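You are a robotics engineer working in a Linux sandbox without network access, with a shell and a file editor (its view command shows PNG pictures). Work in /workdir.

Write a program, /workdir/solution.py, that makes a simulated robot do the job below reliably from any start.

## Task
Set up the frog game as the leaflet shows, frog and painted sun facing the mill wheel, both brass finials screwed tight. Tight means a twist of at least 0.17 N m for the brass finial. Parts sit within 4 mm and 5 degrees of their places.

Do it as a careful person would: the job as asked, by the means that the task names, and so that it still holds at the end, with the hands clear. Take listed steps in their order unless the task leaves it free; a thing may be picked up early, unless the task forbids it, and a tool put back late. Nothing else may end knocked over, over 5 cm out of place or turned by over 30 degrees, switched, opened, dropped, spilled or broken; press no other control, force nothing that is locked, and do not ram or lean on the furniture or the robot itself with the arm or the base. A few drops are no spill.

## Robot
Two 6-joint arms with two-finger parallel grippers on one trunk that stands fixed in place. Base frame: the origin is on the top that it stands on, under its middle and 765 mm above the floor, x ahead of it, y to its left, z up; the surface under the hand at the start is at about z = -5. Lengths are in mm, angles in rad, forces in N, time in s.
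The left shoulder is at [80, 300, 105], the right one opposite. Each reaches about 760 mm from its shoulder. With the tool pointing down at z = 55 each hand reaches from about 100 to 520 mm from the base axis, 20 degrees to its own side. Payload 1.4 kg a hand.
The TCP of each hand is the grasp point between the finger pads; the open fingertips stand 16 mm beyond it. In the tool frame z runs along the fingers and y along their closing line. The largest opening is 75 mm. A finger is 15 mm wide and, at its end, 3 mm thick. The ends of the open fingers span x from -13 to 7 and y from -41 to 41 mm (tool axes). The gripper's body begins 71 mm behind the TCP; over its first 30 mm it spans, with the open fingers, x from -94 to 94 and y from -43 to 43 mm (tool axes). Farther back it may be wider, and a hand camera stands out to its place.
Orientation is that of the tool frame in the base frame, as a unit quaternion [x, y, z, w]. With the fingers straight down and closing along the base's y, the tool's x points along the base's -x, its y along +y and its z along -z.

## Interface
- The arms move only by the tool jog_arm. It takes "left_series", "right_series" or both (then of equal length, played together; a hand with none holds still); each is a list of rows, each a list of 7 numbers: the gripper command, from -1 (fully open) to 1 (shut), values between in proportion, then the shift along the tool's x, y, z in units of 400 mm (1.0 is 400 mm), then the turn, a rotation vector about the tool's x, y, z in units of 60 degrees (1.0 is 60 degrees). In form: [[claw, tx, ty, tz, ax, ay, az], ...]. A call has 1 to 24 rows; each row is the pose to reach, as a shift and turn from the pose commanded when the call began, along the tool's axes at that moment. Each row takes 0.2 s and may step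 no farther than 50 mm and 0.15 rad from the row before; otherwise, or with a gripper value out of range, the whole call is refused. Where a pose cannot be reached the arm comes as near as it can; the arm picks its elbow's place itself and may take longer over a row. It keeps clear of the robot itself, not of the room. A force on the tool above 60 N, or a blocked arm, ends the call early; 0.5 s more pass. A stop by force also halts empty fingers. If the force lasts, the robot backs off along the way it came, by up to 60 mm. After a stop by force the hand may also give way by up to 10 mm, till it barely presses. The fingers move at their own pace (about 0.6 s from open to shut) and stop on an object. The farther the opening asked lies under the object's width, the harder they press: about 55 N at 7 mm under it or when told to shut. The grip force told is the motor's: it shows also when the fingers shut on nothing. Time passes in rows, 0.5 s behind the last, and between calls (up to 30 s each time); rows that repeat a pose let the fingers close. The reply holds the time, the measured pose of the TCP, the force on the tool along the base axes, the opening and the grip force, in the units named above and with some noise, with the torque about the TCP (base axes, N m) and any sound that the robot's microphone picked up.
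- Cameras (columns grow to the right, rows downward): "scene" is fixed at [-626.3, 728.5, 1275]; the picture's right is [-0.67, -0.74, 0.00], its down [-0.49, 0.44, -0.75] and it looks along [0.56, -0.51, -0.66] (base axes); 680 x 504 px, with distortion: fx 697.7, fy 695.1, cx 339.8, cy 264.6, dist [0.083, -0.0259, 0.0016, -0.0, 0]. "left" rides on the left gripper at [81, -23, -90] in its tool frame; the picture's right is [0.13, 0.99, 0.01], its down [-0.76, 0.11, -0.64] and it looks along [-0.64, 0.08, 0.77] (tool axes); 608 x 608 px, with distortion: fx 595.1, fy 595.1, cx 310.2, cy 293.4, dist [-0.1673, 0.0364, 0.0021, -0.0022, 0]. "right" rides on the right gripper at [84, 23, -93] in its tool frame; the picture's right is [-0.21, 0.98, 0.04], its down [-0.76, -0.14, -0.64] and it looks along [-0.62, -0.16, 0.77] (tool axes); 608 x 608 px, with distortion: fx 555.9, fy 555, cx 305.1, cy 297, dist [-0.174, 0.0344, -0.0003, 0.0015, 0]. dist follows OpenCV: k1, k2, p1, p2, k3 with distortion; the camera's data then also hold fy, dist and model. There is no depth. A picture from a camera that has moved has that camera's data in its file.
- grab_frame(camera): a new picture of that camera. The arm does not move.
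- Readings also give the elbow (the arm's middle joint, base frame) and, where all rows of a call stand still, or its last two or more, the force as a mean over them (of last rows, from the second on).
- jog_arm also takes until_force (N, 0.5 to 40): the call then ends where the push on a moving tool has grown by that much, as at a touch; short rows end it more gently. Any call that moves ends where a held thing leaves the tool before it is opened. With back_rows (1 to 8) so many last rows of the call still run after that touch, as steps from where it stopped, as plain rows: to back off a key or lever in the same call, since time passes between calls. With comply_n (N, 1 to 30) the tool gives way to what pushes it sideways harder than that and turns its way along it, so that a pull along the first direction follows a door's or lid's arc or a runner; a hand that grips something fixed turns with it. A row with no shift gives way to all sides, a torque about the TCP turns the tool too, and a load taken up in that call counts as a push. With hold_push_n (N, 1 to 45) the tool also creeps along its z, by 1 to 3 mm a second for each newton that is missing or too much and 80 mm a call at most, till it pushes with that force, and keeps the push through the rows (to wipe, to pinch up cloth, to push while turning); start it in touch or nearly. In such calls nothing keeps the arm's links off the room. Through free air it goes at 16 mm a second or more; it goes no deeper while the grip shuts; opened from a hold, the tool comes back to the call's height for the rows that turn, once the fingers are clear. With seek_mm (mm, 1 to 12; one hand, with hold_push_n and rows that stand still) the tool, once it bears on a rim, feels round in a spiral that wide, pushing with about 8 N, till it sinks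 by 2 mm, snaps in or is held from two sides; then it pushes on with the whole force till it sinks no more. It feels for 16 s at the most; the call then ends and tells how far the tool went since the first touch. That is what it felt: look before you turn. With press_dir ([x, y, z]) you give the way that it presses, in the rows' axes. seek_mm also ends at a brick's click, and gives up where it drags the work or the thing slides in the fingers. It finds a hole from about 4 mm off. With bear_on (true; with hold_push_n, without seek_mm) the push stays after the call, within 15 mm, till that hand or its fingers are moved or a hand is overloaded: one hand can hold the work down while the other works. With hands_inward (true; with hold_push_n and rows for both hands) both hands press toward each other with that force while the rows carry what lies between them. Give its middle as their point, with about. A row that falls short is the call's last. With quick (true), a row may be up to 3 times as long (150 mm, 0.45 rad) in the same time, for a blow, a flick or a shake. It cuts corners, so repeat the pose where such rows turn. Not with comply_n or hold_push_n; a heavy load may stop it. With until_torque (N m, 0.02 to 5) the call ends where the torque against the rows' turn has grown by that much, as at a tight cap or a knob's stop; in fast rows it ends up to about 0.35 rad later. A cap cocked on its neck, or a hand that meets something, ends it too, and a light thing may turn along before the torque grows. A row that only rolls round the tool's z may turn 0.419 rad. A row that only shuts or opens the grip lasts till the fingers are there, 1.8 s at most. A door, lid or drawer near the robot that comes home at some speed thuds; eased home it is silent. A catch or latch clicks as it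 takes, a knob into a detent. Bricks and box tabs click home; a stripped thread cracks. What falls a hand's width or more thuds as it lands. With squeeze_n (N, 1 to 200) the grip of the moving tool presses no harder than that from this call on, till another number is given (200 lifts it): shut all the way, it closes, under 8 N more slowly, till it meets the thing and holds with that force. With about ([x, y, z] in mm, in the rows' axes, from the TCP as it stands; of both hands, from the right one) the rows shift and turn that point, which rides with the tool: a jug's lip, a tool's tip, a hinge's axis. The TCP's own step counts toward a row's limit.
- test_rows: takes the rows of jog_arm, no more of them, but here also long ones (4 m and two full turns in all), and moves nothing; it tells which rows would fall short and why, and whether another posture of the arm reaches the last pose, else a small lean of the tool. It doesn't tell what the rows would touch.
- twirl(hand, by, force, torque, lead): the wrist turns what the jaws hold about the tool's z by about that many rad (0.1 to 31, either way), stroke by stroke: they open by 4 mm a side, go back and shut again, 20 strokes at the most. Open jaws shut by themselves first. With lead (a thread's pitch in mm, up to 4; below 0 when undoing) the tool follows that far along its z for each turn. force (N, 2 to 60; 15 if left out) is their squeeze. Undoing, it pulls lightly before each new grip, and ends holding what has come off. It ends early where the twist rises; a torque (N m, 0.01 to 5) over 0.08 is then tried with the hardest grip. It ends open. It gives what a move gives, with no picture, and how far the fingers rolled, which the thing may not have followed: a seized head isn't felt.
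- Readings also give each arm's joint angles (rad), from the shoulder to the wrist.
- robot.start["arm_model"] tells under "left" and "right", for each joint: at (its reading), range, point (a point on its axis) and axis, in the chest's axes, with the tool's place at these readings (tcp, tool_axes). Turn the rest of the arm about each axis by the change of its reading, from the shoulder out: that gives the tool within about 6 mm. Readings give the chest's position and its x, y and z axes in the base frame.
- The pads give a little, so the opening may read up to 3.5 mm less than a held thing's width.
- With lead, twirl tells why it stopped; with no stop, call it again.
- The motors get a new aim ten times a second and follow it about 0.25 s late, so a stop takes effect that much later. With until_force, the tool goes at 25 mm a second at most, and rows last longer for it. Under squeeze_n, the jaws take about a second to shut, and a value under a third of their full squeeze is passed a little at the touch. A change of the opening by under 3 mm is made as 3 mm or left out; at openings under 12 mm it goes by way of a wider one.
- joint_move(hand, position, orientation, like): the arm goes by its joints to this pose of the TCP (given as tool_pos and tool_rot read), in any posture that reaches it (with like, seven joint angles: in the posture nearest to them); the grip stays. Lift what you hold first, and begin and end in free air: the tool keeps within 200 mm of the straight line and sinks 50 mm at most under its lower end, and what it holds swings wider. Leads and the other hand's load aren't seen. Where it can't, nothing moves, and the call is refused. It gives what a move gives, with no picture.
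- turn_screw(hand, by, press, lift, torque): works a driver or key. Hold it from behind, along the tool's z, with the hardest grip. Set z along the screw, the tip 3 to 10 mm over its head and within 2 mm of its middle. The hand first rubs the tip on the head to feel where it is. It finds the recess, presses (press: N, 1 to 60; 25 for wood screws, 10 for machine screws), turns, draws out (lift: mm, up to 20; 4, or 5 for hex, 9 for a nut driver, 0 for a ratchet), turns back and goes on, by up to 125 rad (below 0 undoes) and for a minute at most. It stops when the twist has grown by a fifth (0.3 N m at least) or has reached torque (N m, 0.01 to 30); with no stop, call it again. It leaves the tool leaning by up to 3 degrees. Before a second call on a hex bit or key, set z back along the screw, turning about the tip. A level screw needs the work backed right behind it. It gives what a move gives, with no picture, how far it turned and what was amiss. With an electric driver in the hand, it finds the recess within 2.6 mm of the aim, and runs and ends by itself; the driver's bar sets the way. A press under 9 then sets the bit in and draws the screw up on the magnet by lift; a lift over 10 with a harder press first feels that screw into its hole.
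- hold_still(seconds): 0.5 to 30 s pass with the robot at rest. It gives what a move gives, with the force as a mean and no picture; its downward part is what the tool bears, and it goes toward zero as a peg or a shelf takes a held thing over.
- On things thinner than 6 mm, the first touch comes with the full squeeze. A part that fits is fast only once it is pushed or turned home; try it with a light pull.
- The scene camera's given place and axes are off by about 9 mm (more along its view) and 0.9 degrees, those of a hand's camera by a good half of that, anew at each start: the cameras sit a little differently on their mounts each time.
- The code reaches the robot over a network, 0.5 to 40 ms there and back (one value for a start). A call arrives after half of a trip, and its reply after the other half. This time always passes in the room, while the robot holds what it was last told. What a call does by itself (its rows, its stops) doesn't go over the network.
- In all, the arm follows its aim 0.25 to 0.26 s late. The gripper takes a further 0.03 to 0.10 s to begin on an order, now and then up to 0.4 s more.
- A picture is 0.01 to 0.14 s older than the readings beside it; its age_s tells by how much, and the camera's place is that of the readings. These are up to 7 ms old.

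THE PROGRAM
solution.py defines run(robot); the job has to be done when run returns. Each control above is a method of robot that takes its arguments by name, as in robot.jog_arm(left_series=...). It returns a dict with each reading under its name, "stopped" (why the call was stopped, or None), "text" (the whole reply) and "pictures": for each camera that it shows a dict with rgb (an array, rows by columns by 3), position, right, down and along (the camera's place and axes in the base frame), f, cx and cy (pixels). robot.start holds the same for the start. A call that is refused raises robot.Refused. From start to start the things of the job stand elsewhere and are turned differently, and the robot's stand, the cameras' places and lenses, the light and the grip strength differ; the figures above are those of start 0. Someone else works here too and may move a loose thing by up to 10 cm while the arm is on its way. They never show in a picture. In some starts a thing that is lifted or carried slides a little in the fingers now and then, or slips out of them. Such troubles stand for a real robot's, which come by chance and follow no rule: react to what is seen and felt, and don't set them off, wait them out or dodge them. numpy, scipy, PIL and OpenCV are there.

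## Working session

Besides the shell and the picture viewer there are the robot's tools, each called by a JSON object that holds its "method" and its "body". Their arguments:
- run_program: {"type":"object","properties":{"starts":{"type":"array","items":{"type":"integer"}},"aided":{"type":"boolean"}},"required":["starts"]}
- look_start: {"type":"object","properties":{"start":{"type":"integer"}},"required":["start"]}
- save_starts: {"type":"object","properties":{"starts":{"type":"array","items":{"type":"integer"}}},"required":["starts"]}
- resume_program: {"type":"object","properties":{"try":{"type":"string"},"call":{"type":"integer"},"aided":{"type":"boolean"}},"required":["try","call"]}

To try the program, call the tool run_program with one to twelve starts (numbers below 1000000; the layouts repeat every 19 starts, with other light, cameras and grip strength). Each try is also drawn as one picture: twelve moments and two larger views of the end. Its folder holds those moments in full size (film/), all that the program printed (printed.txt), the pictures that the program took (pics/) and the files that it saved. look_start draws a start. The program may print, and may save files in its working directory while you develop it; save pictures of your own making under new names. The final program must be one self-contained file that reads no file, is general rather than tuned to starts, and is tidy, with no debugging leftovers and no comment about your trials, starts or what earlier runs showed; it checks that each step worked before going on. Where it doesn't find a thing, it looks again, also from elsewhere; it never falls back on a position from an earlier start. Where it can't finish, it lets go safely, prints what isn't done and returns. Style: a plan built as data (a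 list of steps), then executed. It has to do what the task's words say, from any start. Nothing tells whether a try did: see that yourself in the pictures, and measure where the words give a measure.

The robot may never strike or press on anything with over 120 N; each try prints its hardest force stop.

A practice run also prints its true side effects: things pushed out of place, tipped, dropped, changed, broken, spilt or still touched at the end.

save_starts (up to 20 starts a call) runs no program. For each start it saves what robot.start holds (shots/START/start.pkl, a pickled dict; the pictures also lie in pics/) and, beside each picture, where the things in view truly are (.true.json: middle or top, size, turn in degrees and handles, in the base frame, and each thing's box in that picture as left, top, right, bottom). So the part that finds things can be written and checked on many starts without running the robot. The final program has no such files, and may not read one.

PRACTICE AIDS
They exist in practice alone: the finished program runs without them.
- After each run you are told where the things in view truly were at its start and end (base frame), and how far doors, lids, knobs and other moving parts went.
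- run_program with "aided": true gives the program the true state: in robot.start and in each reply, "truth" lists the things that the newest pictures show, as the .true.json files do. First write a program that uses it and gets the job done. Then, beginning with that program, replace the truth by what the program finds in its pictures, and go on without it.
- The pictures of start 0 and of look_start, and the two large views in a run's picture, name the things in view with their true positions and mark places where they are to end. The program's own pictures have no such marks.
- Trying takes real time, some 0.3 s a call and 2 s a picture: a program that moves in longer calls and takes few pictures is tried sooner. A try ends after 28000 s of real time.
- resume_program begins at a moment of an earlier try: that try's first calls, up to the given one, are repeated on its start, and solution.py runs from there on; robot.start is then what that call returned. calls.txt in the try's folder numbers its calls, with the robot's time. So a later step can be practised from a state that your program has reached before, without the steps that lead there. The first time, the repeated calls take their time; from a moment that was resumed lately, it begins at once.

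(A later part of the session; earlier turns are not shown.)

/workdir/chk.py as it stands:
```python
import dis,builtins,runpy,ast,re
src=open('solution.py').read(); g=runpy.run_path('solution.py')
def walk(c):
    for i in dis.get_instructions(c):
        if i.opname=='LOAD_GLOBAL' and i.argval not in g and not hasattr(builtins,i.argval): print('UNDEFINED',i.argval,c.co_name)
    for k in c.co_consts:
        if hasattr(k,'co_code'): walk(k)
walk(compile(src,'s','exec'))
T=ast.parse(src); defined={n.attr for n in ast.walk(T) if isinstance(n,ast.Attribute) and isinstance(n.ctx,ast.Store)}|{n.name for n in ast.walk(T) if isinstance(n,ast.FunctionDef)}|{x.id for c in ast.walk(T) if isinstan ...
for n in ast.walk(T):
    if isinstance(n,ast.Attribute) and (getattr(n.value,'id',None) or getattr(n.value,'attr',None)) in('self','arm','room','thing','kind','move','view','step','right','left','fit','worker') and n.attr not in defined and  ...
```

```bash
cd /workdir && ls && wc -l src/*.py && cat b.sh ed.py dev.py ex13.py
```

```text
__pycache__
b.sh
ba.pkl
ba.py
bad.sh
cabfit.py
cam.py
chk.py
crops.py
dev.py
ed.py
ex1.py
ex10.py
ex11.py
ex12.py
ex13.py
ex14.py
ex15.py
ex2.py
ex3.py
ex4.py
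ex5.py
ex6.py
ex7.py
ex8.py
ex9.py
exhead.py
fitall.py
frogpose.pkl
kcal.py
kcal2.py
kcal3.py
kin.py
lg.sh
lib.py
mfit.py
mon.sh
mon.txt
mont.py
mv.py
par.sh
pics
runs
shots
sim.py
solution.py
src
src_ctx5
start0
sv
t1.py
t10.py
t11.py
t12.py
t13.py
t14.py
t15.py
t16.py
t17.py
t18.py
t19.py
t2.py
t20.py
t21.py
t22.py
t23.py
t24.py
t25.py
t26.py
t27.py
t28.py
t29.py
t3.py
t30.py
t31.py
t32.py
t33.py
t34.py
t35.py
t36.py
t37.py
t38.py
t39.py
t4.py
t40.py
t41.py
t42.py
t43.py
t44.py
t45.py
t5.py
t6.py
t7.py
t8.py
t9.py
tab.py
tr.py
tru.py
v
vw.py
   115 src/a_base.py
   254 src/b_cam.py
   207 src/b_solid.py
   198 src/c_parts.py
   280 src/d_arm.py
   324 src/e_room.py
   224 src/f_find.py
   274 src/g_scout.py
   367 src/h_fit.py
    95 src/i_job.py
  2338 total
cd /workdir; cat src/[a-x]_*.py dev.py $1 > solution.py; python3 chk.py
def sub(name, old, new, count=1):
    p='/workdir/src/'+[f for f in __import__('os').listdir('/workdir/src') if f.startswith(name)][0]; s=open(p).read()
    assert s.count(old)>=1 and (count!=1 or s.count(old)==1), (name, s.count(old), old[:60])
    open(p,'w').write(s.replace(old,new))
def redef(name, start, new, end=None):
    """replace from the line starting with `start` up to the next def/class/comment-rule at the same or lesser indent"""
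    import re,os
    p='/workdir/src/'+[f for f in os.listdir('/workdir/src') if f.startswith(name)][0]; s=open(p).read()
    assert s.count('\n'+start)==1,(name,start,s.count('\n'+start))
    i=s.index('\n'+start)+1; ind=len(start)-len(start.lstrip())
    m=re.compile(r'\n\n+ {0,%d}\S'%ind).search(s,i)
    j=m.start() if m else len(s.rstrip('\n'))
    open(p,'w').write(s[:i]+new.strip('\n')+s[j:])

import pickle, time, sys, traceback
np.set_printoptions(precision=2, suppress=True, linewidth=200)
def undump(name):
    out,kw=pickle.load(open(name,'rb')); V=[]
    for d in out:
        v=View.__new__(View); v.__dict__.update(d); v.cache={}; v.arm=None; v.screens=[]; V.append(v)
    return V,kw
SEATS=[(s.part,s.seat) for s in PLAN]
LOG=sys.stdout; SPY=None; META=None
def trace(*a):
    def f(x):
        if isinstance(x,(float,np.floating)): return '%.2f'%x
        if isinstance(x,tuple): return '('+' '.join(map(f,x))+')'
        if isinstance(x,np.ndarray) and x.ndim==1: return '['+' '.join('%.1f'%y for y in x)+']'
        return str(x)
    LOG.write(('%d '%SPY.n if SPY else '')+' '.join(map(f,a))+'\n'); LOG.flush()
def slim(v):
    d={k:x for k,x in v.__dict__.items() if k not in('cache','arm','screens','rgb')}; d['hand']=v.arm.name; d['tools']=[s[1] for s in v.screens]; d['widths']=[a.width for a in (W_[0].arms if W_ else []) if a is not v.arm]; return d
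def keep(*a):
    if META: pickle.dump(a,META); META.flush()
def keep_view(v): v.n=SPY.n if SPY else 0; keep('view',v.n,slim(v))
def keep_fit(views,name,fit): keep('fit',SPY.n if SPY else 0,[slim(v) for v in views],name,fit.pose,fit.slips,fit.score,[(t.kind.name,t.pose) for t in W_[0].room.things] if W_ else [])
ARMKEYS=('held','burden','droop','offset','sag','play','stand','mount','told_mount','finger_mount','lash','claw','commanded')
W_=[]
def save_state(w,name):
    pickle.dump(dict(arms={a.name:{k:getattr(a,k) for k in ARMKEYS} for a in w.arms},things=[(t.kind.name,t.pose,t.seat) for t in w.room.things],zones=w.room.zones,table=w.room.table,home=w.taken_at,
      loads={a.name:(w.room.things.index(a.load),a.held) for a in w.arms if a.load}),open(name,'wb'))
def mark(w,tag):
    if SPY: save_state(w,'s%d.pkl'%SPY.n); trace('##',tag)
def load_state(w,name):
    s=pickle.load(open(name,'rb'))
    for a in w.arms: a.__dict__.update(s['arms'][a.name]); a.motors=None; a.note(w.robot.start)
    w.room.things=[Thing(KINDS[n],p,q) for n,p,q in s['things']]; w.room.zones=s['zones']; w.room.table=s['table']; w.cabinet=w.room.of('cabinet')[0]; w.taken_at=s.get('home')
    for a in w.arms:
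        if a.name in s['loads']: i,h=s['loads'][a.name]; a.load,a.held=w.room.things[i],h
class Spy:
    def __init__(s,robot): s.robot=robot; s.start=robot.start; s.Refused=robot.Refused; s.n=0
    def __getattr__(s,name):
        def call(**k):
            r=getattr(s.robot,name)(**k); s.n+=1
            odd=[l[:200] for l in r['text'].split('\n') if 'reach' in l or l.strip() and not l.startswith(('left','right','time_s','chest','truth','picture','Picture'))] if name!='grab_frame' else []
            if odd or r['stopped']: trace('!',str(r['stopped'])[:90],odd if not r['stopped'] else odd[1:])
            if name=='grab_frame' and 'truth' in r: keep('truth',s.n,[{k:t.get(k) for k in('name','centre','yaw','tilt','foot_top_z')} for t in r['truth']])
            return r
        return call
def run(robot):
    global LOG,SPY,META
    robot=SPY=Spy(robot); LOG=open('log.txt','w'); META=open('meta.pkl','wb')
    try: main(robot)
    except Exception: trace(traceback.format_exc()); print(traceback.format_exc()[-100:])
def resumed(robot,name):
    robot.start['pictures']=pickle.load(open('/workdir/shots/0/start.pkl','rb'))['pictures']
    w=Worker(robot); load_state(w,'/workdir/runs/'+name); W_.append(w)
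    n=name.split('/s')[-1][:-4]; SPY.n=int(n) if n.isdigit() else 0
    return w
def fresh(robot):
    w=Worker(robot); W_.append(w); w.calibrate(); w.take_stock(); return w
def steps(w,which,go_on=False):
    for k in which:
        mark(w,'step %d %s'%(k,PLAN[k].part))
        try: w.carry_out(PLAN[k])
        except Trouble as e:
            trace('FAILED',k,e); print('FAILED',k,e)
            if not go_on: break
    mark(w,'end'); w.park()
def main(robot):
    steps(fresh(robot),range(13))
```

```bash
cd /workdir && cat src/h_fit.py
```

```text
# ---------------------------------------------------------------- handling the parts

KNOB, KNOB_WIDTH = 21.0, 25
FENCE_CORNER, FENCE_TAB = 132.3 * X, -12.0 * Z


def in_place(thing, goal):
    """Whether a thing fills the shape that it would have at a goal, to 2 mm and 2 degrees."""
    solid, off = thing.kind.solid, inv(goal) @ thing.pose
    return (np.linalg.norm(apply(off, solid.middle) - solid.middle) < 2.2
            and solid.distance(apply(off, solid.corners)).max() < 1.5 + 2 * DEG * solid.radius)


def leaning(angle, height):
    """The panel over its seat, with its top leaning toward the sun's side."""
    return shift(0, 0, height) @ turn(X, -angle)


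def rearing(angle, height, back=2.0):
    """A fence over its seat, with its tall end raised."""
    return shift(-back, 0, height) @ about(FENCE_CORNER, turn(Y, -angle))


class Fitter(Scout):
    """Takes parts with the right hand and fits them while the left hand watches.

    Seats, and the poses that a held part is steered through, are in the cabinet's frame.
    """

    taken_at = None

    # ------------------------------------------------------------ taking and leaving

    def take(self, thing, move):
        arm, kind = self.right, thing.kind
        grip = move.grip @ move.pick.skew
        arm.set_width(move.width + move.pick.spare)
        self.travel_to(arm, thing.pose @ grip @ shift(0, 0, -APPROACH))
        arm.settle(thing.pose @ grip @ shift(0, 0, -APPROACH), PAD * Z, 1.0, 2)
        view = self.picture(arm)
        fit = fit_solid([view], kind.solid, thing.pose, spread_about(grip, spread(1.0, 0.6)),
                        self.room.screens(thing.middle, [thing]), (12, 8, 5, 3, 2, 2), 0.1)
        trace(' take', kind.name, move.width, fit.score, fit.shown, (inv(thing.pose @ grip) @ fit.pose @ grip)[:3, 3])
        keep_fit([view], kind.name, fit)
        if fit.score < 0.3 and fit.shown > 30:
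            raise Trouble(f"the {kind.name} has moved")
        thing.pose = fit.pose
        arm.glide([thing.pose @ grip], 9.0, 2)
        off = apply(inv(thing.pose @ grip) @ arm.tool, PAD * Z) - PAD * Z
        if np.linalg.norm(off) < 5:
            arm.grip(0, squeeze_n=200)
        trace('  shut', arm.width, off)
        if not -4 < arm.width - move.width < 2.5:
            self.let_go(move.width + move.pick.spare)
            raise Trouble(f"the fingers missed the {kind.name}")
        arm.load, arm.held, self.taken_at = thing, shift(-off[0], 0, -off[2]) @ inv(move.grip), arm.tool
        self.lift()

    def lift(self):
        """Raises the held part straight up, twisting it to and fro and pulling harder where it sticks."""
        arm, kind = self.right, self.right.load.kind
        top, middle = shift(0, 0, kind.rise) @ arm.tool, arm.load.middle
        twists = [about(middle, turn(Z, angle * DEG)) @ top for angle in (4, -4, 3, -3, 1.5)]
        for pull in (0, 0.5, 1.5, 3, 4.5, 7):
            arm.glide([tool for tool in twists if pull and arm.solve(tool)[1] > -0.05] + [top], 8.0, 2, pull * Z)
            trace('  lift', pull, arm.tool[:3, 3] - top[:3, 3])
            if arm.tool[2, 3] > top[2, 3] - 7:
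                arm.burden = pull
                arm.weigh()
                trace('  weight', arm.burden, arm.width)
                return
        raise Trouble(f"the {kind.name} is stuck")

    def let_go(self, width):
        """Opens the fingers and draws them back."""
        arm = self.right
        arm.load = None
        arm.relax()
        arm.grip(width, squeeze_n=200)
        back = arm.tool @ shift(0, 0, -APPROACH)
        axis = unit(np.cross(back[:3, 3] - arm.base, Z))
        arm.glide([about(back[:3, 3], turn(axis, arm.least_turn(back, back[:3, 3], axis))) @ back])

    def set_down(self, tool):
        arm = self.right
        self.travel_to(arm, shift(0, 0, arm.load.kind.rise) @ tool)
        arm.settle(shift(0, 0, arm.load.kind.rise) @ tool, PAD * Z, 1.5, 2)
        arm.glide([shift(0, 0, -3) @ tool], 4.0, 2, -arm.burden * Z)
        trace('  set down', arm.tool[:3, 3] - tool[:3, 3])
        self.let_go(arm.width + 12)

    # ------------------------------------------------------------ steering a held part

    def holding(self, pose):
        """The pose of the tool that holds the part at a pose."""
        return self.cabinet.pose @ pose @ inv(self.right.held)

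    def miss(self, pose, point):
        """How far a point of the held part is from where a pose puts it."""
        return apply(inv(self.cabinet.pose) @ self.right.tool @ self.right.held, point) - apply(pose, point)

    def locate_load(self, views, spans, mark=None):
        """Corrects the pose of the held part to where the views show it against the cabinet.

        It is sought in ever wider spans till it fits well.  Gives the fit's weight.
        """
        arm, thing = self.right, self.right.load
        wobbles = [0.1 if self.anchor(view, mark) else 1.5 if view.arm is arm else 6.0 for view in views]
        best = Fit(thing.pose, 0.0, 0.0)
        for span in spans:
            swings = np.arange(-int(span / 1.5), int(span / 1.5) + 1) * 3 / thing.kind.solid.radius
            axes, give = ([Y], (0.15, 0.5, 0.15)) if span < 6 else ([X, Y, Z], (0.3, 0.5, 0.3))
            poses = [arm.tool @ about(PAD * Z, turn(axis, swing)) @ arm.held for swing in swings for axis in axes]
            doubt = spread_about(inv(arm.held) @ shift(PAD * Z), min(span, 6) * spread(0.5, give))
            fit = find_solid(views, thing.kind.solid, poses, span, doubt, self.room.screens(thing.middle, [thing]), wobbles)
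            trace('   locate', span, wobbles, fit.score, int(fit.shown), fit.pose[:3, 3] - thing.pose[:3, 3], rotvec(inv(arm.tool) @ fit.pose @ inv(arm.held)) / DEG, np.abs(fit.slips).max(initial=0))
            keep_fit(views, thing.kind.name, fit)
            if fit.weight > best.weight + 0.08:
                best = fit
            if best.weight > 0.6:
                break
        if best.weight > 0.35:
            thing.pose, arm.held = best.pose, inv(arm.tool) @ best.pose
        return best.weight

    def approach(self, pose, tip, mark=None):
        """Brings the held part to a pose and finds it there from three sides; the left hand stays to watch.

        If the part is not where it should be against the cabinet, the cabinet has been moved or the part has slid.
        """
        arm, point = self.right, apply(pose, tip) * [0.9, 0.9, 0.6]
        for sure in (False, True):
            self.travel_to(arm, self.holding(pose))
            held, views = arm.held, [self.watch(self.left, point, 260)]
            far, angle = gap(views[0].pose @ inv(views[0].on_cabinet), self.cabinet.pose)
            if sure or (far < 20 and angle < 4 * DEG):
                best_place = self.left.joints
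                views += [self.watch(self.left, point, 260, views), self.picture(arm)]
                weight = self.locate_load(views, (3, 8, 15) if sure else (3, 8), mark)
                if weight > 0.35 and (sure or (weight > 0.5 and gap(held, arm.held)[0] < 7)):
                    return self.travel(self.left, best_place)
            arm.held = held
            self.follow_cabinet()
        raise Trouble(f"the {arm.load.kind.name} is not to be seen in the fingers")

    def hover(self, pose, tip, mark=None):
        """Holds the part still at a pose, with its tip true to half a millimetre."""
        arm = self.right
        arm.glide([self.holding(pose)], 5.0)
        for _ in range(5):
            arm.settle(self.holding(pose), apply(arm.held, tip), 0.7, 3)
            self.locate_load([self.picture(a) for a in self.arms], (1, 8), mark)
            trace('  hover', self.miss(pose, tip), rotvec(arm.tool @ inv(self.holding(pose))) / DEG)
            if np.linalg.norm(self.miss(pose, tip) * [1, 1, 0.2]) < 0.6:
                break

    def dip(self, mouth, tip, depth):
        """Lowers the hovering part till its tip would be `depth` below the mouth of its seat."""
        arm = self.right
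        for height in (3, 1, -2, -depth):
            aim = self.holding(shift(0, 0, height) @ mouth)
            arm.glide([aim], 2.0)
            arm.trim(aim, apply(arm.held, tip), np.full(3, 0.5 * (height > 0)))
        trace('  dip', self.miss(mouth, tip))

    def enter(self, mouth, tip, mark=None, sunk=3.0):
        """Gets the tip of the held part into its seat; at the pose `mouth` the tip is level with the seat's rim."""
        for attempt in range(6):
            if attempt % 2 == 0:
                self.approach(shift(0, 0, 10) @ mouth, tip, mark)
            self.hover(shift(0, 0, 6) @ mouth, tip, mark)
            self.dip(mouth, tip, 6)
            for size in (0.6, 1.0, 0):
                if self.miss(mouth, tip)[2] < -sunk:
                    return
                self.right.shake(self.holding(shift(0, 0, -6) @ mouth), size)
                trace('  shaken', self.miss(mouth, tip))
            self.right.glide([self.holding(shift(0, 0, 10) @ mouth)], 5.0)
        raise Trouble(f"the {self.right.load.kind.name} finds no way into its seat")

    def lower(self, seat):
        """Takes the entered part down till it stops, wiggling and pushing it where it binds."""
        arm, stuck = self.right, 0
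        height = self.miss(seat, np.zeros(3))[2]
        while stuck < (4 if height > 1 else 1):
            aim = self.holding(shift(0, 0, max(height - 7, -4)) @ seat)
            if stuck or height < 4:
                arm.shake(aim, 1.0, -(1 + 2 * stuck) * Z)
            else:
                arm.glide([aim], 4.0)
            now = self.miss(seat, np.zeros(3))[2]
            height, stuck = now, stuck + 1 if now > height - 2 else 0
        trace('  lowered', stuck, self.miss(seat, np.zeros(3)), rotvec(arm.tool @ inv(self.holding(seat))) / DEG)
        self.let_go(arm.width + 12)

    # ------------------------------------------------------------ the ways in which parts go in

    def plug(self, seat):
        """Sets a part's peg, pins or axle straight down into its seat."""
        depth = self.right.load.kind.depth
        self.enter(shift(0, 0, depth) @ seat, -depth * seat[2, :3])
        self.lower(seat)

    def post_at(self, seat):
        return min(self.room.of("post"), key=lambda post: gap(post.pose, self.cabinet.pose @ seat)[0])

    def slide_fence(self, seat):
        """Sets the tall end's corner into the post's groove, levels the fence on the way down, and plugs its tab."""
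        arm = self.right
        corner = apply(self.cabinet.pose @ seat @ rearing(0, 110), FENCE_CORNER)
        angle = max(6 * DEG, arm.least_turn(self.holding(seat @ rearing(0, 110)), corner, -self.cabinet.pose[:3, 1]))
        self.enter(seat @ rearing(angle, POST_HEIGHT), FENCE_CORNER, self.post_at(seat))
        for share, height in ((1, 80), (0.7, 60), (0.3, 40), (0, 22)):
            arm.glide([self.holding(seat @ rearing(share * angle, height, -2))], 5.0)
            trace('  slide', angle / DEG, self.miss(seat @ rearing(share * angle, height, 0), FENCE_CORNER))
        self.enter(seat @ shift(-FENCE_TAB), FENCE_TAB)
        self.lower(seat)

    def slide_panel(self, seat):
        """Rests the leaning panel in the mouths of both grooves, since the hand can't hold it upright so high.

        The loosened fingers then stand it up, and let it down in a light grip.
        """
        arm, ends = self.right, mirrored(115 * X + 3 * Y, X)
        over = self.cabinet.pose @ seat @ leaning(0, 112)
        lean = max(16 * DEG, arm.least_turn(over @ inv(arm.held), over[:3, 3], -over[:3, 0]))
        for aside in (0, 1, -1, 2, -2):
            self.approach(seat @ leaning(lean, 112), np.zeros(3))
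            self.hover(seat @ shift(aside * X) @ leaning(lean, 108), np.zeros(3))
            self.dip(seat @ shift(aside * X) @ leaning(lean, 102), np.zeros(3), 10)
            arm.shake(self.holding(seat @ leaning(lean, 92)))
            trace('  ends', lean / DEG, *self.miss(seat, ends))
            if self.miss(seat, ends)[:, 2].max() < POST_HEIGHT - 2.5:
                break
            arm.glide([self.holding(seat @ leaning(lean, 112))], 5.0)
        else:
            raise Trouble("the panel finds no way into the grooves")
        mark(self, 'mouths')
        rising = [(angle, np.interp(angle, (12, 40), (93, 96))) for angle in np.linspace(lean / DEG, 12, 8)]
        sinking = [(8, 90), (2, 84), (-4, 78), (-4, 70), (-2, 50), (-2, -3)]
        tools = [self.holding(seat @ leaning(angle * DEG, height)) for angle, height in rising + sinking]
        twisted = max(arm.least_turn(tool, apply(tool, PAD * Z), -over[:3, 0]) for tool in tools)
        tools = [about(apply(tool, PAD * Z), turn(over[:3, 0], -twisted * min(1, k / 7))) @ tool
                 for k, tool in enumerate(tools)]
        arm.load, arm.burden = None, 0.0
        arm.glide(tools[:1])
        arm.grip(12 + 17 * np.sin(twisted))
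        arm.glide(tools[:8], 5.0, 2)
        arm.grip(0, squeeze_n=4)
        trace('  erect', twisted / DEG, arm.width, arm.tool[:3, 3] - tools[7][:3, 3])
        if arm.width > 3:
            arm.glide(tools[8:], 7.0)
        trace('  slid', arm.width, arm.tool[:3, 3] - tools[-1][:3, 3])
        self.let_go(36)

    def strokes(self, knob):
        """Poses of the tool against a finial's knob at a point, clockwise over the widest angle in reach."""
        arm, best = self.right, []
        yaws = np.arctan2(*(knob - arm.base)[1::-1]) + np.arange(72, -73, -4) * DEG
        for pitch in np.arange(44, 70, 4) * DEG:
            tools = np.array([tool_rot(yaw, pitch) @ shift(0, 0, -PAD) for yaw in yaws])
            joints, room = arm.solve(shift(knob) @ tools)
            free = room > 0.06
            free[free] = self.room.clearance(arm, joints[free], KNOB_WIDTH + 10, self.room.of("finial")) > 3
            runs = [[k for k, _ in run] for clear, run in itertools.groupby(enumerate(free), lambda f: f[1]) if clear]
            best = max([best] + [tools[run][max(0, len(run) - 31) // 2:][:31] for run in runs], key=len)
        if len(best) < 6:
            raise Trouble("the hand has no room to turn the finial")
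        return best

    def lag(self):
        """How far the right hand is held back from turning clockwise."""
        return -rotvec(self.right.commanded @ inv(self.right.read))[2]

    def set_on_stud(self, seat):
        self.enter(seat @ shift(0, 0, STUD), np.zeros(3), self.post_at(seat), 1.0)
        self.let_go(KNOB_WIDTH + 12)

    def screw_down(self, finial):
        """Turns a finial down its stud, stroke by stroke, till it withstands a firm twist."""
        arm, knob = self.right, apply(finial.pose, KNOB * Z)
        tools = self.strokes(knob)
        middle, lowest = len(tools) // 2, self.cabinet.pose[2, 3] + POST_HEIGHT + KNOB
        arm.set_width(KNOB_WIDTH + 12)
        self.travel_to(arm, shift(knob) @ tools[middle] @ shift(0, 0, -APPROACH))
        arm.glide([shift(knob) @ tools[middle]], 9.0)
        back = tools[middle::-1]
        try:
            for stroke in range(10 * 90 // len(tools)):
                arm.glide(shift(knob) @ back, 44.0, 1)
                arm.grip(0, squeeze_n=18)
                pulls = [self.side_pull(knob)]
                arm.glide(shift(knob - 3 * Z) @ tools, 32.0, 1)
                pulls.append(self.side_pull(knob))
                trace('  stroke', len(tools), arm.width, self.lag() / DEG, apply(arm.tool, PAD * Z) - knob, *pulls)
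                knob = np.maximum(knob + 0.3 * sum(pulls) - len(tools) / 90 * Z, (-np.inf, -np.inf, lowest))
                if (stroke % 4 == 3 or self.lag() > 0.9 * DEG) and self.tighten(shift(knob) @ tools):
                    return
                arm.grip(KNOB_WIDTH + 10)
                back = tools[np.argmin([gap(arm.tool, tool)[1] for tool in tools])::-1]
            raise Trouble("the finial does not go tight")
        finally:
            finial.pose = shift(knob - KNOB * Z)
            self.let_go(KNOB_WIDTH + 12)

    def side_pull(self, knob):
        """How far the gripped finial has drawn the hand along its closing line from where the knob was thought to be."""
        arm = self.right
        off = apply(arm.tool, PAD * Z) - knob
        if abs(arm.width - KNOB_WIDTH) > 4 or np.linalg.norm(off[:2]) > 6:
            raise Trouble("the fingers are off the finial")
        return (off @ arm.tool[:3, 1]) * arm.tool[:3, 1]

    def tighten(self, tools):
        """Twists the finial in the hardest grip.  Gives whether it held the hand back by well over the twist asked for."""
        arm, middle = self.right, len(tools) // 2
        arm.grip(KNOB_WIDTH + 10)
        arm.glide(tools[:middle - 3:-1], 44.0)
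        arm.shake(tools[middle - 2])
        arm.grip(0, squeeze_n=200)
        for angle in range(3, 28, 2):
            arm.glide([about(apply(tools[0], PAD * Z), turn(Z, -angle * DEG)) @ tools[middle - 2]], 5.0, 1)
            trace('  tighten', angle, self.lag() / DEG, arm.torque)
            if self.lag() > 2.2 * DEG or (angle > 4 and self.lag() < 0.9 * DEG):
                break
        return self.lag() > 2.2 * DEG


# ---------------------------------------------------------------- the plan

@dataclass
class Way:
    """How a part goes in: the Fitter's method, the poses against its seat of which the hand must reach one
    with a firm grip, and those against that one which it must reach as well."""
    method: object
    goals: tuple = (np.eye(4),)
    above: tuple = ()


@dataclass
class Step:
    words: str
    part: str
    seat: np.ndarray
    way: Way


PLUG, SCREW = Way(Fitter.plug), Way(Fitter.set_on_stud)
BETWEEN_POSTS = Way(Fitter.slide_panel, [leaning(a * DEG, 92) for a in range(18, 52, 3)], [20])
DOWN_THE_POST = Way(Fitter.slide_fence, above=[24, rearing(24 * DEG, 110)])
PLAN = [
    Step("the frog, facing the mill wheel", "frog", shift(0, 0, 0), PLUG),
    Step("the right mill fork", "fork", shift(-85, -27, 0), PLUG),
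    Step("the left mill fork", "fork", shift(-85, 27, 0), PLUG),
    Step("the mill wheel", "wheel", shift(-85, 0, 25), PLUG),
    Step("the right bridge", "bridge", shift(-85, -80, 0) @ turn(Z, 90 * DEG), PLUG),
    Step("the left bridge", "bridge", shift(-85, 80, 0) @ turn(Z, 90 * DEG), PLUG),
    Step("the right post", "post", shift(110, -125, 0), PLUG),
    Step("the left post", "post", shift(110, 125, 0), PLUG),
    Step("the panel, its sun facing the mill wheel", "panel", shift(110, 0, 0) @ turn(Z, 90 * DEG), BETWEEN_POSTS),
    Step("the right fence", "fence", shift(-30, -125, 0), DOWN_THE_POST),
    Step("the left fence", "fence", shift(-30, 125, 0), DOWN_THE_POST),
    Step("the right finial, screwed tight", "finial", shift(110, -125, POST_HEIGHT), SCREW),
    Step("the left finial, screwed tight", "finial", shift(110, 125, POST_HEIGHT), SCREW),
]
```

```bash
cd /workdir && cat src/a_base.py src/c_parts.py src/i_job.py
```

```text
"""Sets up the frog game in the leaflet's order.

Lengths are in mm, angles in rad, poses are 4 x 4 matrices.  The cabinet's frame has its
origin in the middle of the green top, x away from the robot and z up.
"""
import contextlib
import copy
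import functools
import itertools
from dataclasses import dataclass, field

import cv2
import numpy as np
from scipy.optimize import least_squares
from scipy.sparse.csgraph import dijkstra
from scipy.spatial import ConvexHull
from scipy.spatial.distance import cdist
from scipy.spatial.transform import Rotation

X, Y, Z = np.eye(3)
DEG = np.pi / 180


class Trouble(Exception):
    """A step could not be done as planned."""


class Lost(Trouble):
    """A part is not where it was thought to be."""

    def __init__(self, thing, why):
        super().__init__(f"the {thing.kind.name} {why}")
        self.thing = thing


# ---------------------------------------------------------------- poses

def frame(rot=None, pos=(0, 0, 0)):
    pose = np.eye(4)
    if rot is not None:
        pose[:3, :3] = rot
    pose[:3, 3] = pos
    return pose


def shift(*pos):
    return frame(None, np.ravel(pos))


def turn(axis, angle=1.0):
    return frame(cv2.Rodrigues(np.asarray(axis, float) * angle)[0])


def twist(v):
    """The pose of a shift v[:3] and a rotation vector v[3:]."""
    return frame(cv2.Rodrigues(np.array(v[3:6], float))[0], v[:3])


def rotvec(pose):
    return Rotation.from_matrix(pose[..., :3, :3]).as_rotvec()


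def inv(pose):
    out = np.array(pose)
    out[..., :3, :3] = np.swapaxes(pose[..., :3, :3], -1, -2)
    out[..., :3, 3] = -(out[..., :3, :3] @ pose[..., :3, 3:])[..., 0]
    return out


def apply(pose, points):
    return np.asarray(points, float) @ pose[:3, :3].T + pose[:3, 3]


def about(point, pose):
    """The motion `pose`, carried out about `point`."""
    return shift(point) @ pose @ shift(-np.asarray(point))


def unit(v):
    return v / (np.linalg.norm(v, axis=-1, keepdims=True) + 1e-12)


def gap(a, b):
    """Distance and angle between two poses."""
    return np.linalg.norm(a[:3, 3] - b[:3, 3]), np.linalg.norm(rotvec(inv(a) @ b))


def in_steps(poses, far, angle):
    """The poses after the first, with more between them wherever a step would be longer than given."""
    steps = []
    for a, b in zip(poses, poses[1:]):
        count = int(np.divide(gap(a, b), (far, angle)).max()) + 1
        steps += [frame((a @ turn(rotvec(inv(a) @ b), u))[:3, :3], a[:3, 3] + u * (b[:3, 3] - a[:3, 3]))
                  for u in np.arange(1, count + 1) / count]
    return steps


def heading(pose):
    return np.arctan2(pose[1, 0], pose[0, 0])


def tool_rot(yaw, pitch, roll=0.0):
    """A tool that points down, pitched toward the direction `yaw`."""
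    return turn(Z, yaw) @ turn(Y, np.pi - pitch) @ turn(Z, roll)


def spins(axis, angles):
    """Rotations about the axis 0, 1 or 2 for a whole array of angles."""
    out = np.tile(np.eye(4), np.shape(angles) + (1, 1))
    i, j = (axis + 1) % 3, (axis + 2) % 3
    out[..., i, i] = out[..., j, j] = np.cos(angles)
    out[..., j, i] = np.sin(angles)
    out[..., i, j] = -np.sin(angles)
    return out



# ---------------------------------------------------------------- the gripper

OPEN_WIDTH = 75.0
PAD = 8.0
FINGER = np.array([(14.5, 4, -5, 0, 2.1), (2, 6.6, -15.8, 0, 5), (-13, 6.3, -29.7, 0.8, 7.8),
                   (-71, 7, -82, 4.2, 32)])


@functools.cache
def gripper_solid(width):
    levels = [block((front, rear), (width / 2 + inner, width / 2 + outer), (z,))
              for z, front, rear, inner, outer in FINGER]
    fingers = [piece for pair in zip(levels, levels[1:]) for piece in mirrored(np.vstack(pair), Y)]
    return Solid(fingers + [block((-94, 7), (-68, 68), (-100, -68))], 4)


@functools.cache
def gripper_balls(width):
    """Balls (x, y, z, radius) that fill the gripper."""
    balls = []
    for z in (14, 9, 4, -2, -10, -20, -32, -46, -62):
        front, rear, inner, outer = (np.interp(-z, -FINGER[:, 0], FINGER[:, k]) for k in range(1, 5))
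        r = max((outer - inner) / 2, 1.5)
        for x in np.linspace(front - r, rear + r, int((front - rear) / max(2.4 * r, 6)) + 1):
            balls += [(x, side * (width / 2 + inner + r), z, r) for side in (-1, 1)]
    balls += [(-88, side * (width / 2 + 16), -62, 13) for side in (-1, 1)]
    balls += [(x, y, -86, 18) for x in (-76, -44, -11) for y in (-50, -17, 17, 50)]
    return np.array(balls + [(-44, 0, z, 33) for z in (-115, -145, -170)])


# ---------------------------------------------------------------- the parts

def pinches(points, axis, width, ahead, tilts, cost=0.0):
    """Grips (tool pose, width, cost) that close along `axis` with the pads at the points.

    The tool points along `ahead`, tilted about the axis.
    """
    grips = []
    for point, tilt, side in itertools.product(points, tilts, (-1, 1)):
        z = apply(turn(axis, tilt * DEG), ahead)
        rot = np.c_[np.cross(side * axis, z), side * axis, z]
        grips.append((frame(rot, point - PAD * z), width, cost + abs(tilt) / 90))
    return grips


def turns(axis, count):
    return [turn(axis, 2 * np.pi * k / count) for k in range(count)]


class Kind:
    """A kind of part, in a frame in which it stands upright on its seat at z = 0.

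    `groups` are lists of convex pieces, and each group gets one box for keeping clear of it.
    `twins` are the turns that leave it alike, `downs` the ways in which it may lie, `leans` those in
    which it may lean on something, and `depth` is how far it goes into its seat.  `tint` gives
    its green and blue as shares of its red, and how far they may be off.
    """

    def __init__(self, name, groups, grips=(), twins=(np.eye(4),), downs=(-Z,), depth=0.0, step=2.0, leans=(),
                 tint=(1, 1, 9)):
        self.name, self.twins, self.depth, self.tint = name, twins, depth, tint
        self.stable, self.rise = len(downs), min(depth, 28) + 10
        self.solid = Solid([piece for group in groups for piece in group], step)
        self.bounds = np.array([(np.vstack(g).min(0), np.vstack(g).max(0)) for g in groups])
        hull = ConvexHull(self.solid.corners)
        self.rests = []
        for down in [hull.equations[(hull.equations[:, :3] @ down).argmax(), :3] for down in downs] + list(leans):
            level = frame(Rotation.align_vectors([-Z], [down])[0].as_matrix())
            self.rests.append(shift(*-apply(level, self.solid.middle)[:2], (self.solid.corners @ unit(down)).max()) @ level)
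        self.core = np.vstack([(piece + piece.mean(0)) / 2 for piece in self.solid.pieces])
        grips = [g for g in grips if self.admits(g[0], g[1] + 6)]
        self.grips, self.widths, self.costs = (np.array([g[k] for g in grips]) for k in range(3))
        spots = self.solid.points[np.unique((self.solid.points // (3 * step)), axis=0, return_index=True)[1]]
        self.balls = np.c_[spots, np.zeros(len(spots))]

    def admits(self, tool, width):
        """Whether the gripper, this far open, can come to a pose along its fingers."""
        balls = gripper_balls(width)
        centres = apply(tool, balls[:, :3] - block([0], [0], (0, 8, 18, 30))[:, None])
        near = np.linalg.norm(centres - self.solid.middle, axis=2) < self.solid.radius + balls[:, 3]
        return (self.solid.distance(centres[near]) > balls[near.nonzero()[1], 3] - 0.5).all()


def frog_kind():
    body = [egg((2.8, 0, 22.3), (24.2, 16.9, 13.9), 0.44), *mirrored(egg((12, 15.7, 13.6), (15.1, 6.7, 12), -0.1), Y),
            *mirrored(egg((-18.9, 14.7, 11.5), (7, 6.3, 2.7)), Y)]
    head = [egg((-12.8, 0, 41.4), (17.5, 16.2, 5.9), 0.59), egg((-16.5, 0, 27), (17, 16.2, 3.5), -0.1),
            *mirrored(egg((-8.8, 9, 47.2), (4.1,) * 3), Y)]
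    tilts, steep = range(-60, 61, 10), [*range(-160, -60, 10), *range(70, 161, 10)]
    grips = (pinches([(x, 0, z) for x in (-4, 2) for z in (7, 10)], Y, 44, -Z, tilts) + pinches([5 * Z], Y, 44, -Z, steep)
             + pinches([7 * Z, 10 * Z], X, 54, -Z, tilts, 0.6) + pinches([5 * Z], X, 54, -Z, steep, 0.6))
    return Kind("frog", [[tiers((27.6, 22.6, 0), (27.6, 22.6, 8.9))], body, head,
                         [tiers((11.7, 7.7, 0), (11.7, 7.7, -12), (10.2, 6.2, -14))]], grips,
                downs=[-Z, *mirrored(unit(0.7 * X - Z), X), *mirrored(unit(0.8 * Y - Z), Y),
                       *mirrored(unit(Y + 0.2 * Z), Y), *mirrored(unit(0.54 * Y + 0.23 * Z - X), Y), unit(X + 1.1 * Z), -X],
                depth=14, tint=(0.73, 0.22, 0.15))


def fork_kind():
    prong = slab([(2.7, 23), (8, 23), (8, 36), (4.9, 36), (2.7, 31.7)], -5.8, 5.8)
    points, tilts = [(0, 0, z) for z in (14, 20)], range(-70, 71, 10)
    return Kind("fork", [[tiers((8, 5.8, 0), (8, 5.8, 23)), *mirrored(prong, X)],
                         [tiers((4.8, 3.8, 0), (4.8, 3.8, -12), (3.8, 2.8, -14))]],
                pinches(points, Y, 12, -Z, tilts) + pinches(points, X, 16, -Z, tilts),
                turns(Z, 2), [-Z, unit(X - 0.05 * Z), unit(Y - 0.05 * Z)], 14, 1.5,
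                [side + up * Z for side in (X, Y) for up in (-3, -0.4, 0.3)], (0.6, 0.1, 0.17))


def wheel_kind():
    discs = [apply(turn(X, np.pi / 2), d) for d in mirrored(lathe((16, 16), (16, 18)), Z)]
    axle = apply(turn(X, np.pi / 2), lathe((1.9, -35), (1.9, 35), sides=8))
    grips = (pinches([(0, 0, -4)], X, 31, -Z, range(-40, 41, 10))
             + pinches([(0, 0, 12)], Y, 36, -Z, [0], 1.0))
    grips = [(spin @ tool, width, cost) for spin in turns(Y, 18) for tool, width, cost in grips]
    return Kind("wheel", [discs + [apply(turn(X, np.pi / 2), lathe((14.5, -16), (14.5, 16)))], [axle]], grips,
                turns(Y, 18), depth=13, leans=[0.2 * Y - Z], tint=(0.34, 0.22, 0.18))


def bridge_kind():
    ring = [[(r * np.cos(a), 8 + r * np.sin(a)) for r in (20.2, 29)] for a in np.linspace(0, np.pi, 13)]
    arch = [slab(a + b, -7.9, 7.9) for a, b in zip(ring, ring[1:])]
    legs = mirrored(block((20.2, 29), (-7.9, 7.9), (0, 8)), X)
    pins = mirrored(lathe((2.9, 0), (2.9, -9.7), (1.7, -12), sides=10) + 24 * X, X)
    tilts = range(-130, 131, 10)
    grips = (pinches([(0, 0, 31)], Y, 16, -Z, range(-60, 61, 10))
             + pinches([(0, y, z) for y in (-2, 0, 2) for z in (7, 10)], X, 58, -Z, tilts, 0.2))
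    for a in np.arange(15, 166, 25) * DEG:
        out = np.array([np.cos(a), 0, np.sin(a)])
        for side in (-1, 1):
            grips += pinches([8 * Z + 24.5 * out - 1.5 * side * Y], out, 11, side * Y, range(-40, 41, 10), 0.8)
    return Kind("bridge", [arch[:3] + legs[:1], arch[3:9], arch[9:] + legs[1:], pins[:1], pins[1:]], grips,
                turns(Z, 2), [Y, -Z], 12, leans=[Y - 0.45 * Z, Y + 0.3 * Z, *mirrored(Y + 0.3 * X, X)],
                tint=(0.9, 0.8, 0.35))


POST_HEIGHT, STUD = 100.0, 9.0


def post_kind():
    pillar = np.vstack([block((3.3, 13), (3.3, 13), (0, POST_HEIGHT - 4)), block((4.8, 11.7), (4.8, 11.7), (POST_HEIGHT,))])
    body = [tiers((7.1, 7.1, 0), (7.1, 7.1, POST_HEIGHT)), *[apply(t, pillar) for t in turns(Z, 4)]]
    grips = [(t @ tool, width, cost) for t in turns(Z, 2)[:1] + turns(Z, 4)[1:2]
             for tool, width, cost in pinches([(0, 0, z) for z in (72, 84)], Y, 26, -Z, range(-70, 71, 10))]
    return Kind("post", [body, [lathe((2.8, POST_HEIGHT), (2.8, POST_HEIGHT + STUD), sides=10)],
                         [tiers((7.7, 7.7, 0), (7.7, 7.7, -25), (6, 6, -28))]], grips, turns(Z, 4), [-Z, Y], 28, 4,
                tint=(0.62, 0.3, 0.18))


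SUN = np.array([0, 0, 66.0])


def panel_kind():
    a = np.linspace(0, np.pi, 17)
    arch = slab(np.c_[90 * np.cos(a), 95 + 30 * np.sin(a)], -3, 3)
    return Kind("panel", [[block((-117.3, 117.3), (-3, 3), (0, 95))], [arch]],
                pinches([(0, 0, 112)], Y, 6, -Z, range(-60, 61, 5)), depth=POST_HEIGHT, step=6)


def fence_kind():
    outline = [(-29.6, 0), (132.3, 0), (132.3, 95), (105.3, 95), (-29.6, 39.5)]
    points = [(x, 0, 39.5 + 0.411 * (x + 29.6) - 15) for x in (35, 50, 65, 80, 95)]
    return Kind("fence", [[slab(outline, -3, 3)], [tiers((15.3, 3, 0), (15.3, 3, -9.5), (13.8, 1.8, -12))]],
                [g for p in points for g in pinches([p], Y, 6, -Z, range(-70, 71, 10), abs(p[0] - 62) / 60)],
                depth=POST_HEIGHT, step=5)


def finial_kind():
    knob = lathe((12.4, 14), (12.4, 26.5), (10.8, 29.2), (6.2, 31.2), (0.5, 32))
    grips = [(t @ tool, width, cost) for t in turns(Z, 36)[:18]
             for tool, width, cost in pinches([(0, 0, 21)], Y, 25, -Z, [-46, -43, 43, 46, *range(-130, 131, 10)])]
    return Kind("finial", [[lathe((15, 0), (15, 3)), lathe((7.5, 3), (7.5, 14), sides=16), knob]], grips,
                turns(Z, 36), [-Z, unit(X + 0.1 * Z)], STUD, leans=[0.35 * X - Z], tint=(0.72, 0.18, 0.17))


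def board_kind(name, holders):
    """A board with holders (x, y, half length, half width, height) on it."""
    return Kind(name, [[block((-165, 165), (-125, 125), (-8, 0))]]
                + [[block((x - a, x + a), (y - b, y + b), (0, h))] for x, y, a, b, h in holders], step=4)


def leaflet_kind():
    kind = Kind("leaflet", [[block((0, 3), (-210, 210), (0, 300))]], step=12)
    kind.rests = [shift(-73, 0, 1) @ turn(Y, 29 * DEG)]
    return kind


KINDS = {kind.name: kind for kind in (
    frog_kind(), fork_kind(), wheel_kind(), bridge_kind(), post_kind(), panel_kind(), fence_kind(), finial_kind(),
    Kind("cabinet", [[tiers((*CABINET_HALF, -CABINET_HEIGHT), (*CABINET_HALF, 0))]], step=10), leaflet_kind(),
    board_kind("board", [(-100, 60, 26, 22, 15.5), (-110, -60, 11, 32, 13.5), (-40, -60, 11, 32, 13.5),
                         (10, 90, 12, 12, 15.5), (10, 30, 12, 12, 15.5), (50, -33, 12, 4, 24.5), (50, -87, 12, 4, 24.5)]),
    board_kind("rack", [(-70, -90, 18, 18, 30), (70, -90, 18, 18, 30)]))}
RACK_PLACES = [("post", shift(-70, -90, 30)), ("post", shift(70, -90, 30)), ("fence", shift(-51.5, -30, 15)),
               ("fence", shift(-51.5, 30, 15)), ("panel", shift(0, 90, 7))]
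LADEN_RACK = Kind("rack", [KINDS["rack"].solid.pieces] + [[apply(place, piece) for piece in KINDS[name].solid.pieces]
                                                          for name, place in RACK_PLACES], step=8)


# ---------------------------------------------------------------- carrying it out

ATTEMPTS = 10


class Worker(Fitter):
    """Carries out steps, checks them and tries again where they fail."""

    def loose(self, name):
        """A part of a kind that is not yet in its place."""
        things = [thing for thing in self.room.of(name) if thing.seat is None]
        if not things:
            return self.seek(name, self.right.base)
        return min(things, key=lambda t: np.linalg.norm(t.middle - self.right.base) - 10 * self.room.level(t.middle))

    def sits(self, thing, seat):
        """Whether the cameras, as they stand, show a part in a seat."""
        goal, views = self.cabinet.pose @ seat, [self.picture(arm) for arm in self.arms]
        thing.pose = goal
        views = [view for view in views if self.anchor(view)]
        fit = find_solid(views, thing.kind.solid, goal, 4, spread(1.0, 1.0), self.room.screens(thing.middle, [thing]))
        thing.pose = fit.pose
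        trace(' sits', ''.join(v.arm.name[0] for v in views), fit.weight, (inv(goal) @ fit.pose)[:3, 3], rotvec(inv(goal) @ fit.pose) / DEG)
        keep_fit(views, thing.kind.name, fit)
        return fit.weight > 0.45 and in_place(thing, goal)

    def attempt(self, step, thing, shunned):
        """Takes a part one move nearer to its seat.  Gives whether it is seen to sit there."""
        arm, kind = self.right, thing.kind
        self.examine(thing)
        if step.way is SCREW and gap(thing.pose, self.cabinet.pose @ step.seat)[0] < 1.5 * STUD:
            self.screw_down(thing)
            self.examine(thing)
            return in_place(thing, self.cabinet.pose @ step.seat)
        if in_place(thing, self.cabinet.pose @ step.seat):
            return True
        seats = [step.seat @ twin for twin in kind.twins]
        goals = np.array([self.cabinet.pose @ seat @ goal for goal in step.way.goals for seat in seats])
        move = self.room.next_move(arm, thing, goals, step.way.above or [kind.rise], shunned)
        trace(' move', move.goal, move.cost, move.pick.cost)
        shunned.append(thing.pose @ move.grip)
        self.take(thing, move)
        shunned.pop()
        if move.goal is None:
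            self.set_down(move.pose @ move.grip)
            return False
        mark(self, 'held')
        step.way.method(self, seats[move.goal % len(seats)])
        return step.way is not SCREW and self.sits(thing, step.seat)

    def free_hand(self):
        """Puts what the hand still holds back where it was taken from."""
        if self.right.load:
            self.stand_by(self.left)
            self.set_down(self.taken_at)

    def carry_out(self, step):
        thing, last_seen, shunned, why = None, None, [], "it does not go in"
        for _ in range(ATTEMPTS):
            try:
                self.free_hand()
                thing = thing or (self.loose(step.part) if last_seen is None else self.seek(step.part, last_seen))
                if self.attempt(step, thing, shunned):
                    thing.seat, thing.pose = step.seat, self.cabinet.pose @ step.seat
                    return
            except Lost as lost:
                trace('LOST', lost)
                if self.right.load:
                    self.let_go(OPEN_WIDTH / 2)
                self.room.things.remove(lost.thing)
                thing, last_seen, why = None, lost.thing.middle, lost
            except Trouble as trouble:
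                trace('TROUBLE', trouble)
                why = trouble
        raise Trouble(why)

    def park(self):
        for action in (self.free_hand, lambda: self.stand_by(self.left), lambda: self.stand_by(self.right)):
            with contextlib.suppress(Trouble):
                action()


def run(robot):
    worker, to_do = Worker(robot), list(PLAN)
    try:
        worker.calibrate()
        worker.take_stock()
        while to_do:
            worker.carry_out(to_do[0])
            to_do.pop(0)
    except (Trouble, robot.Refused) as trouble:
        print(f"Stopped, as {trouble}.  Not done:", "; ".join(step.words for step in to_do))
    worker.park()
```

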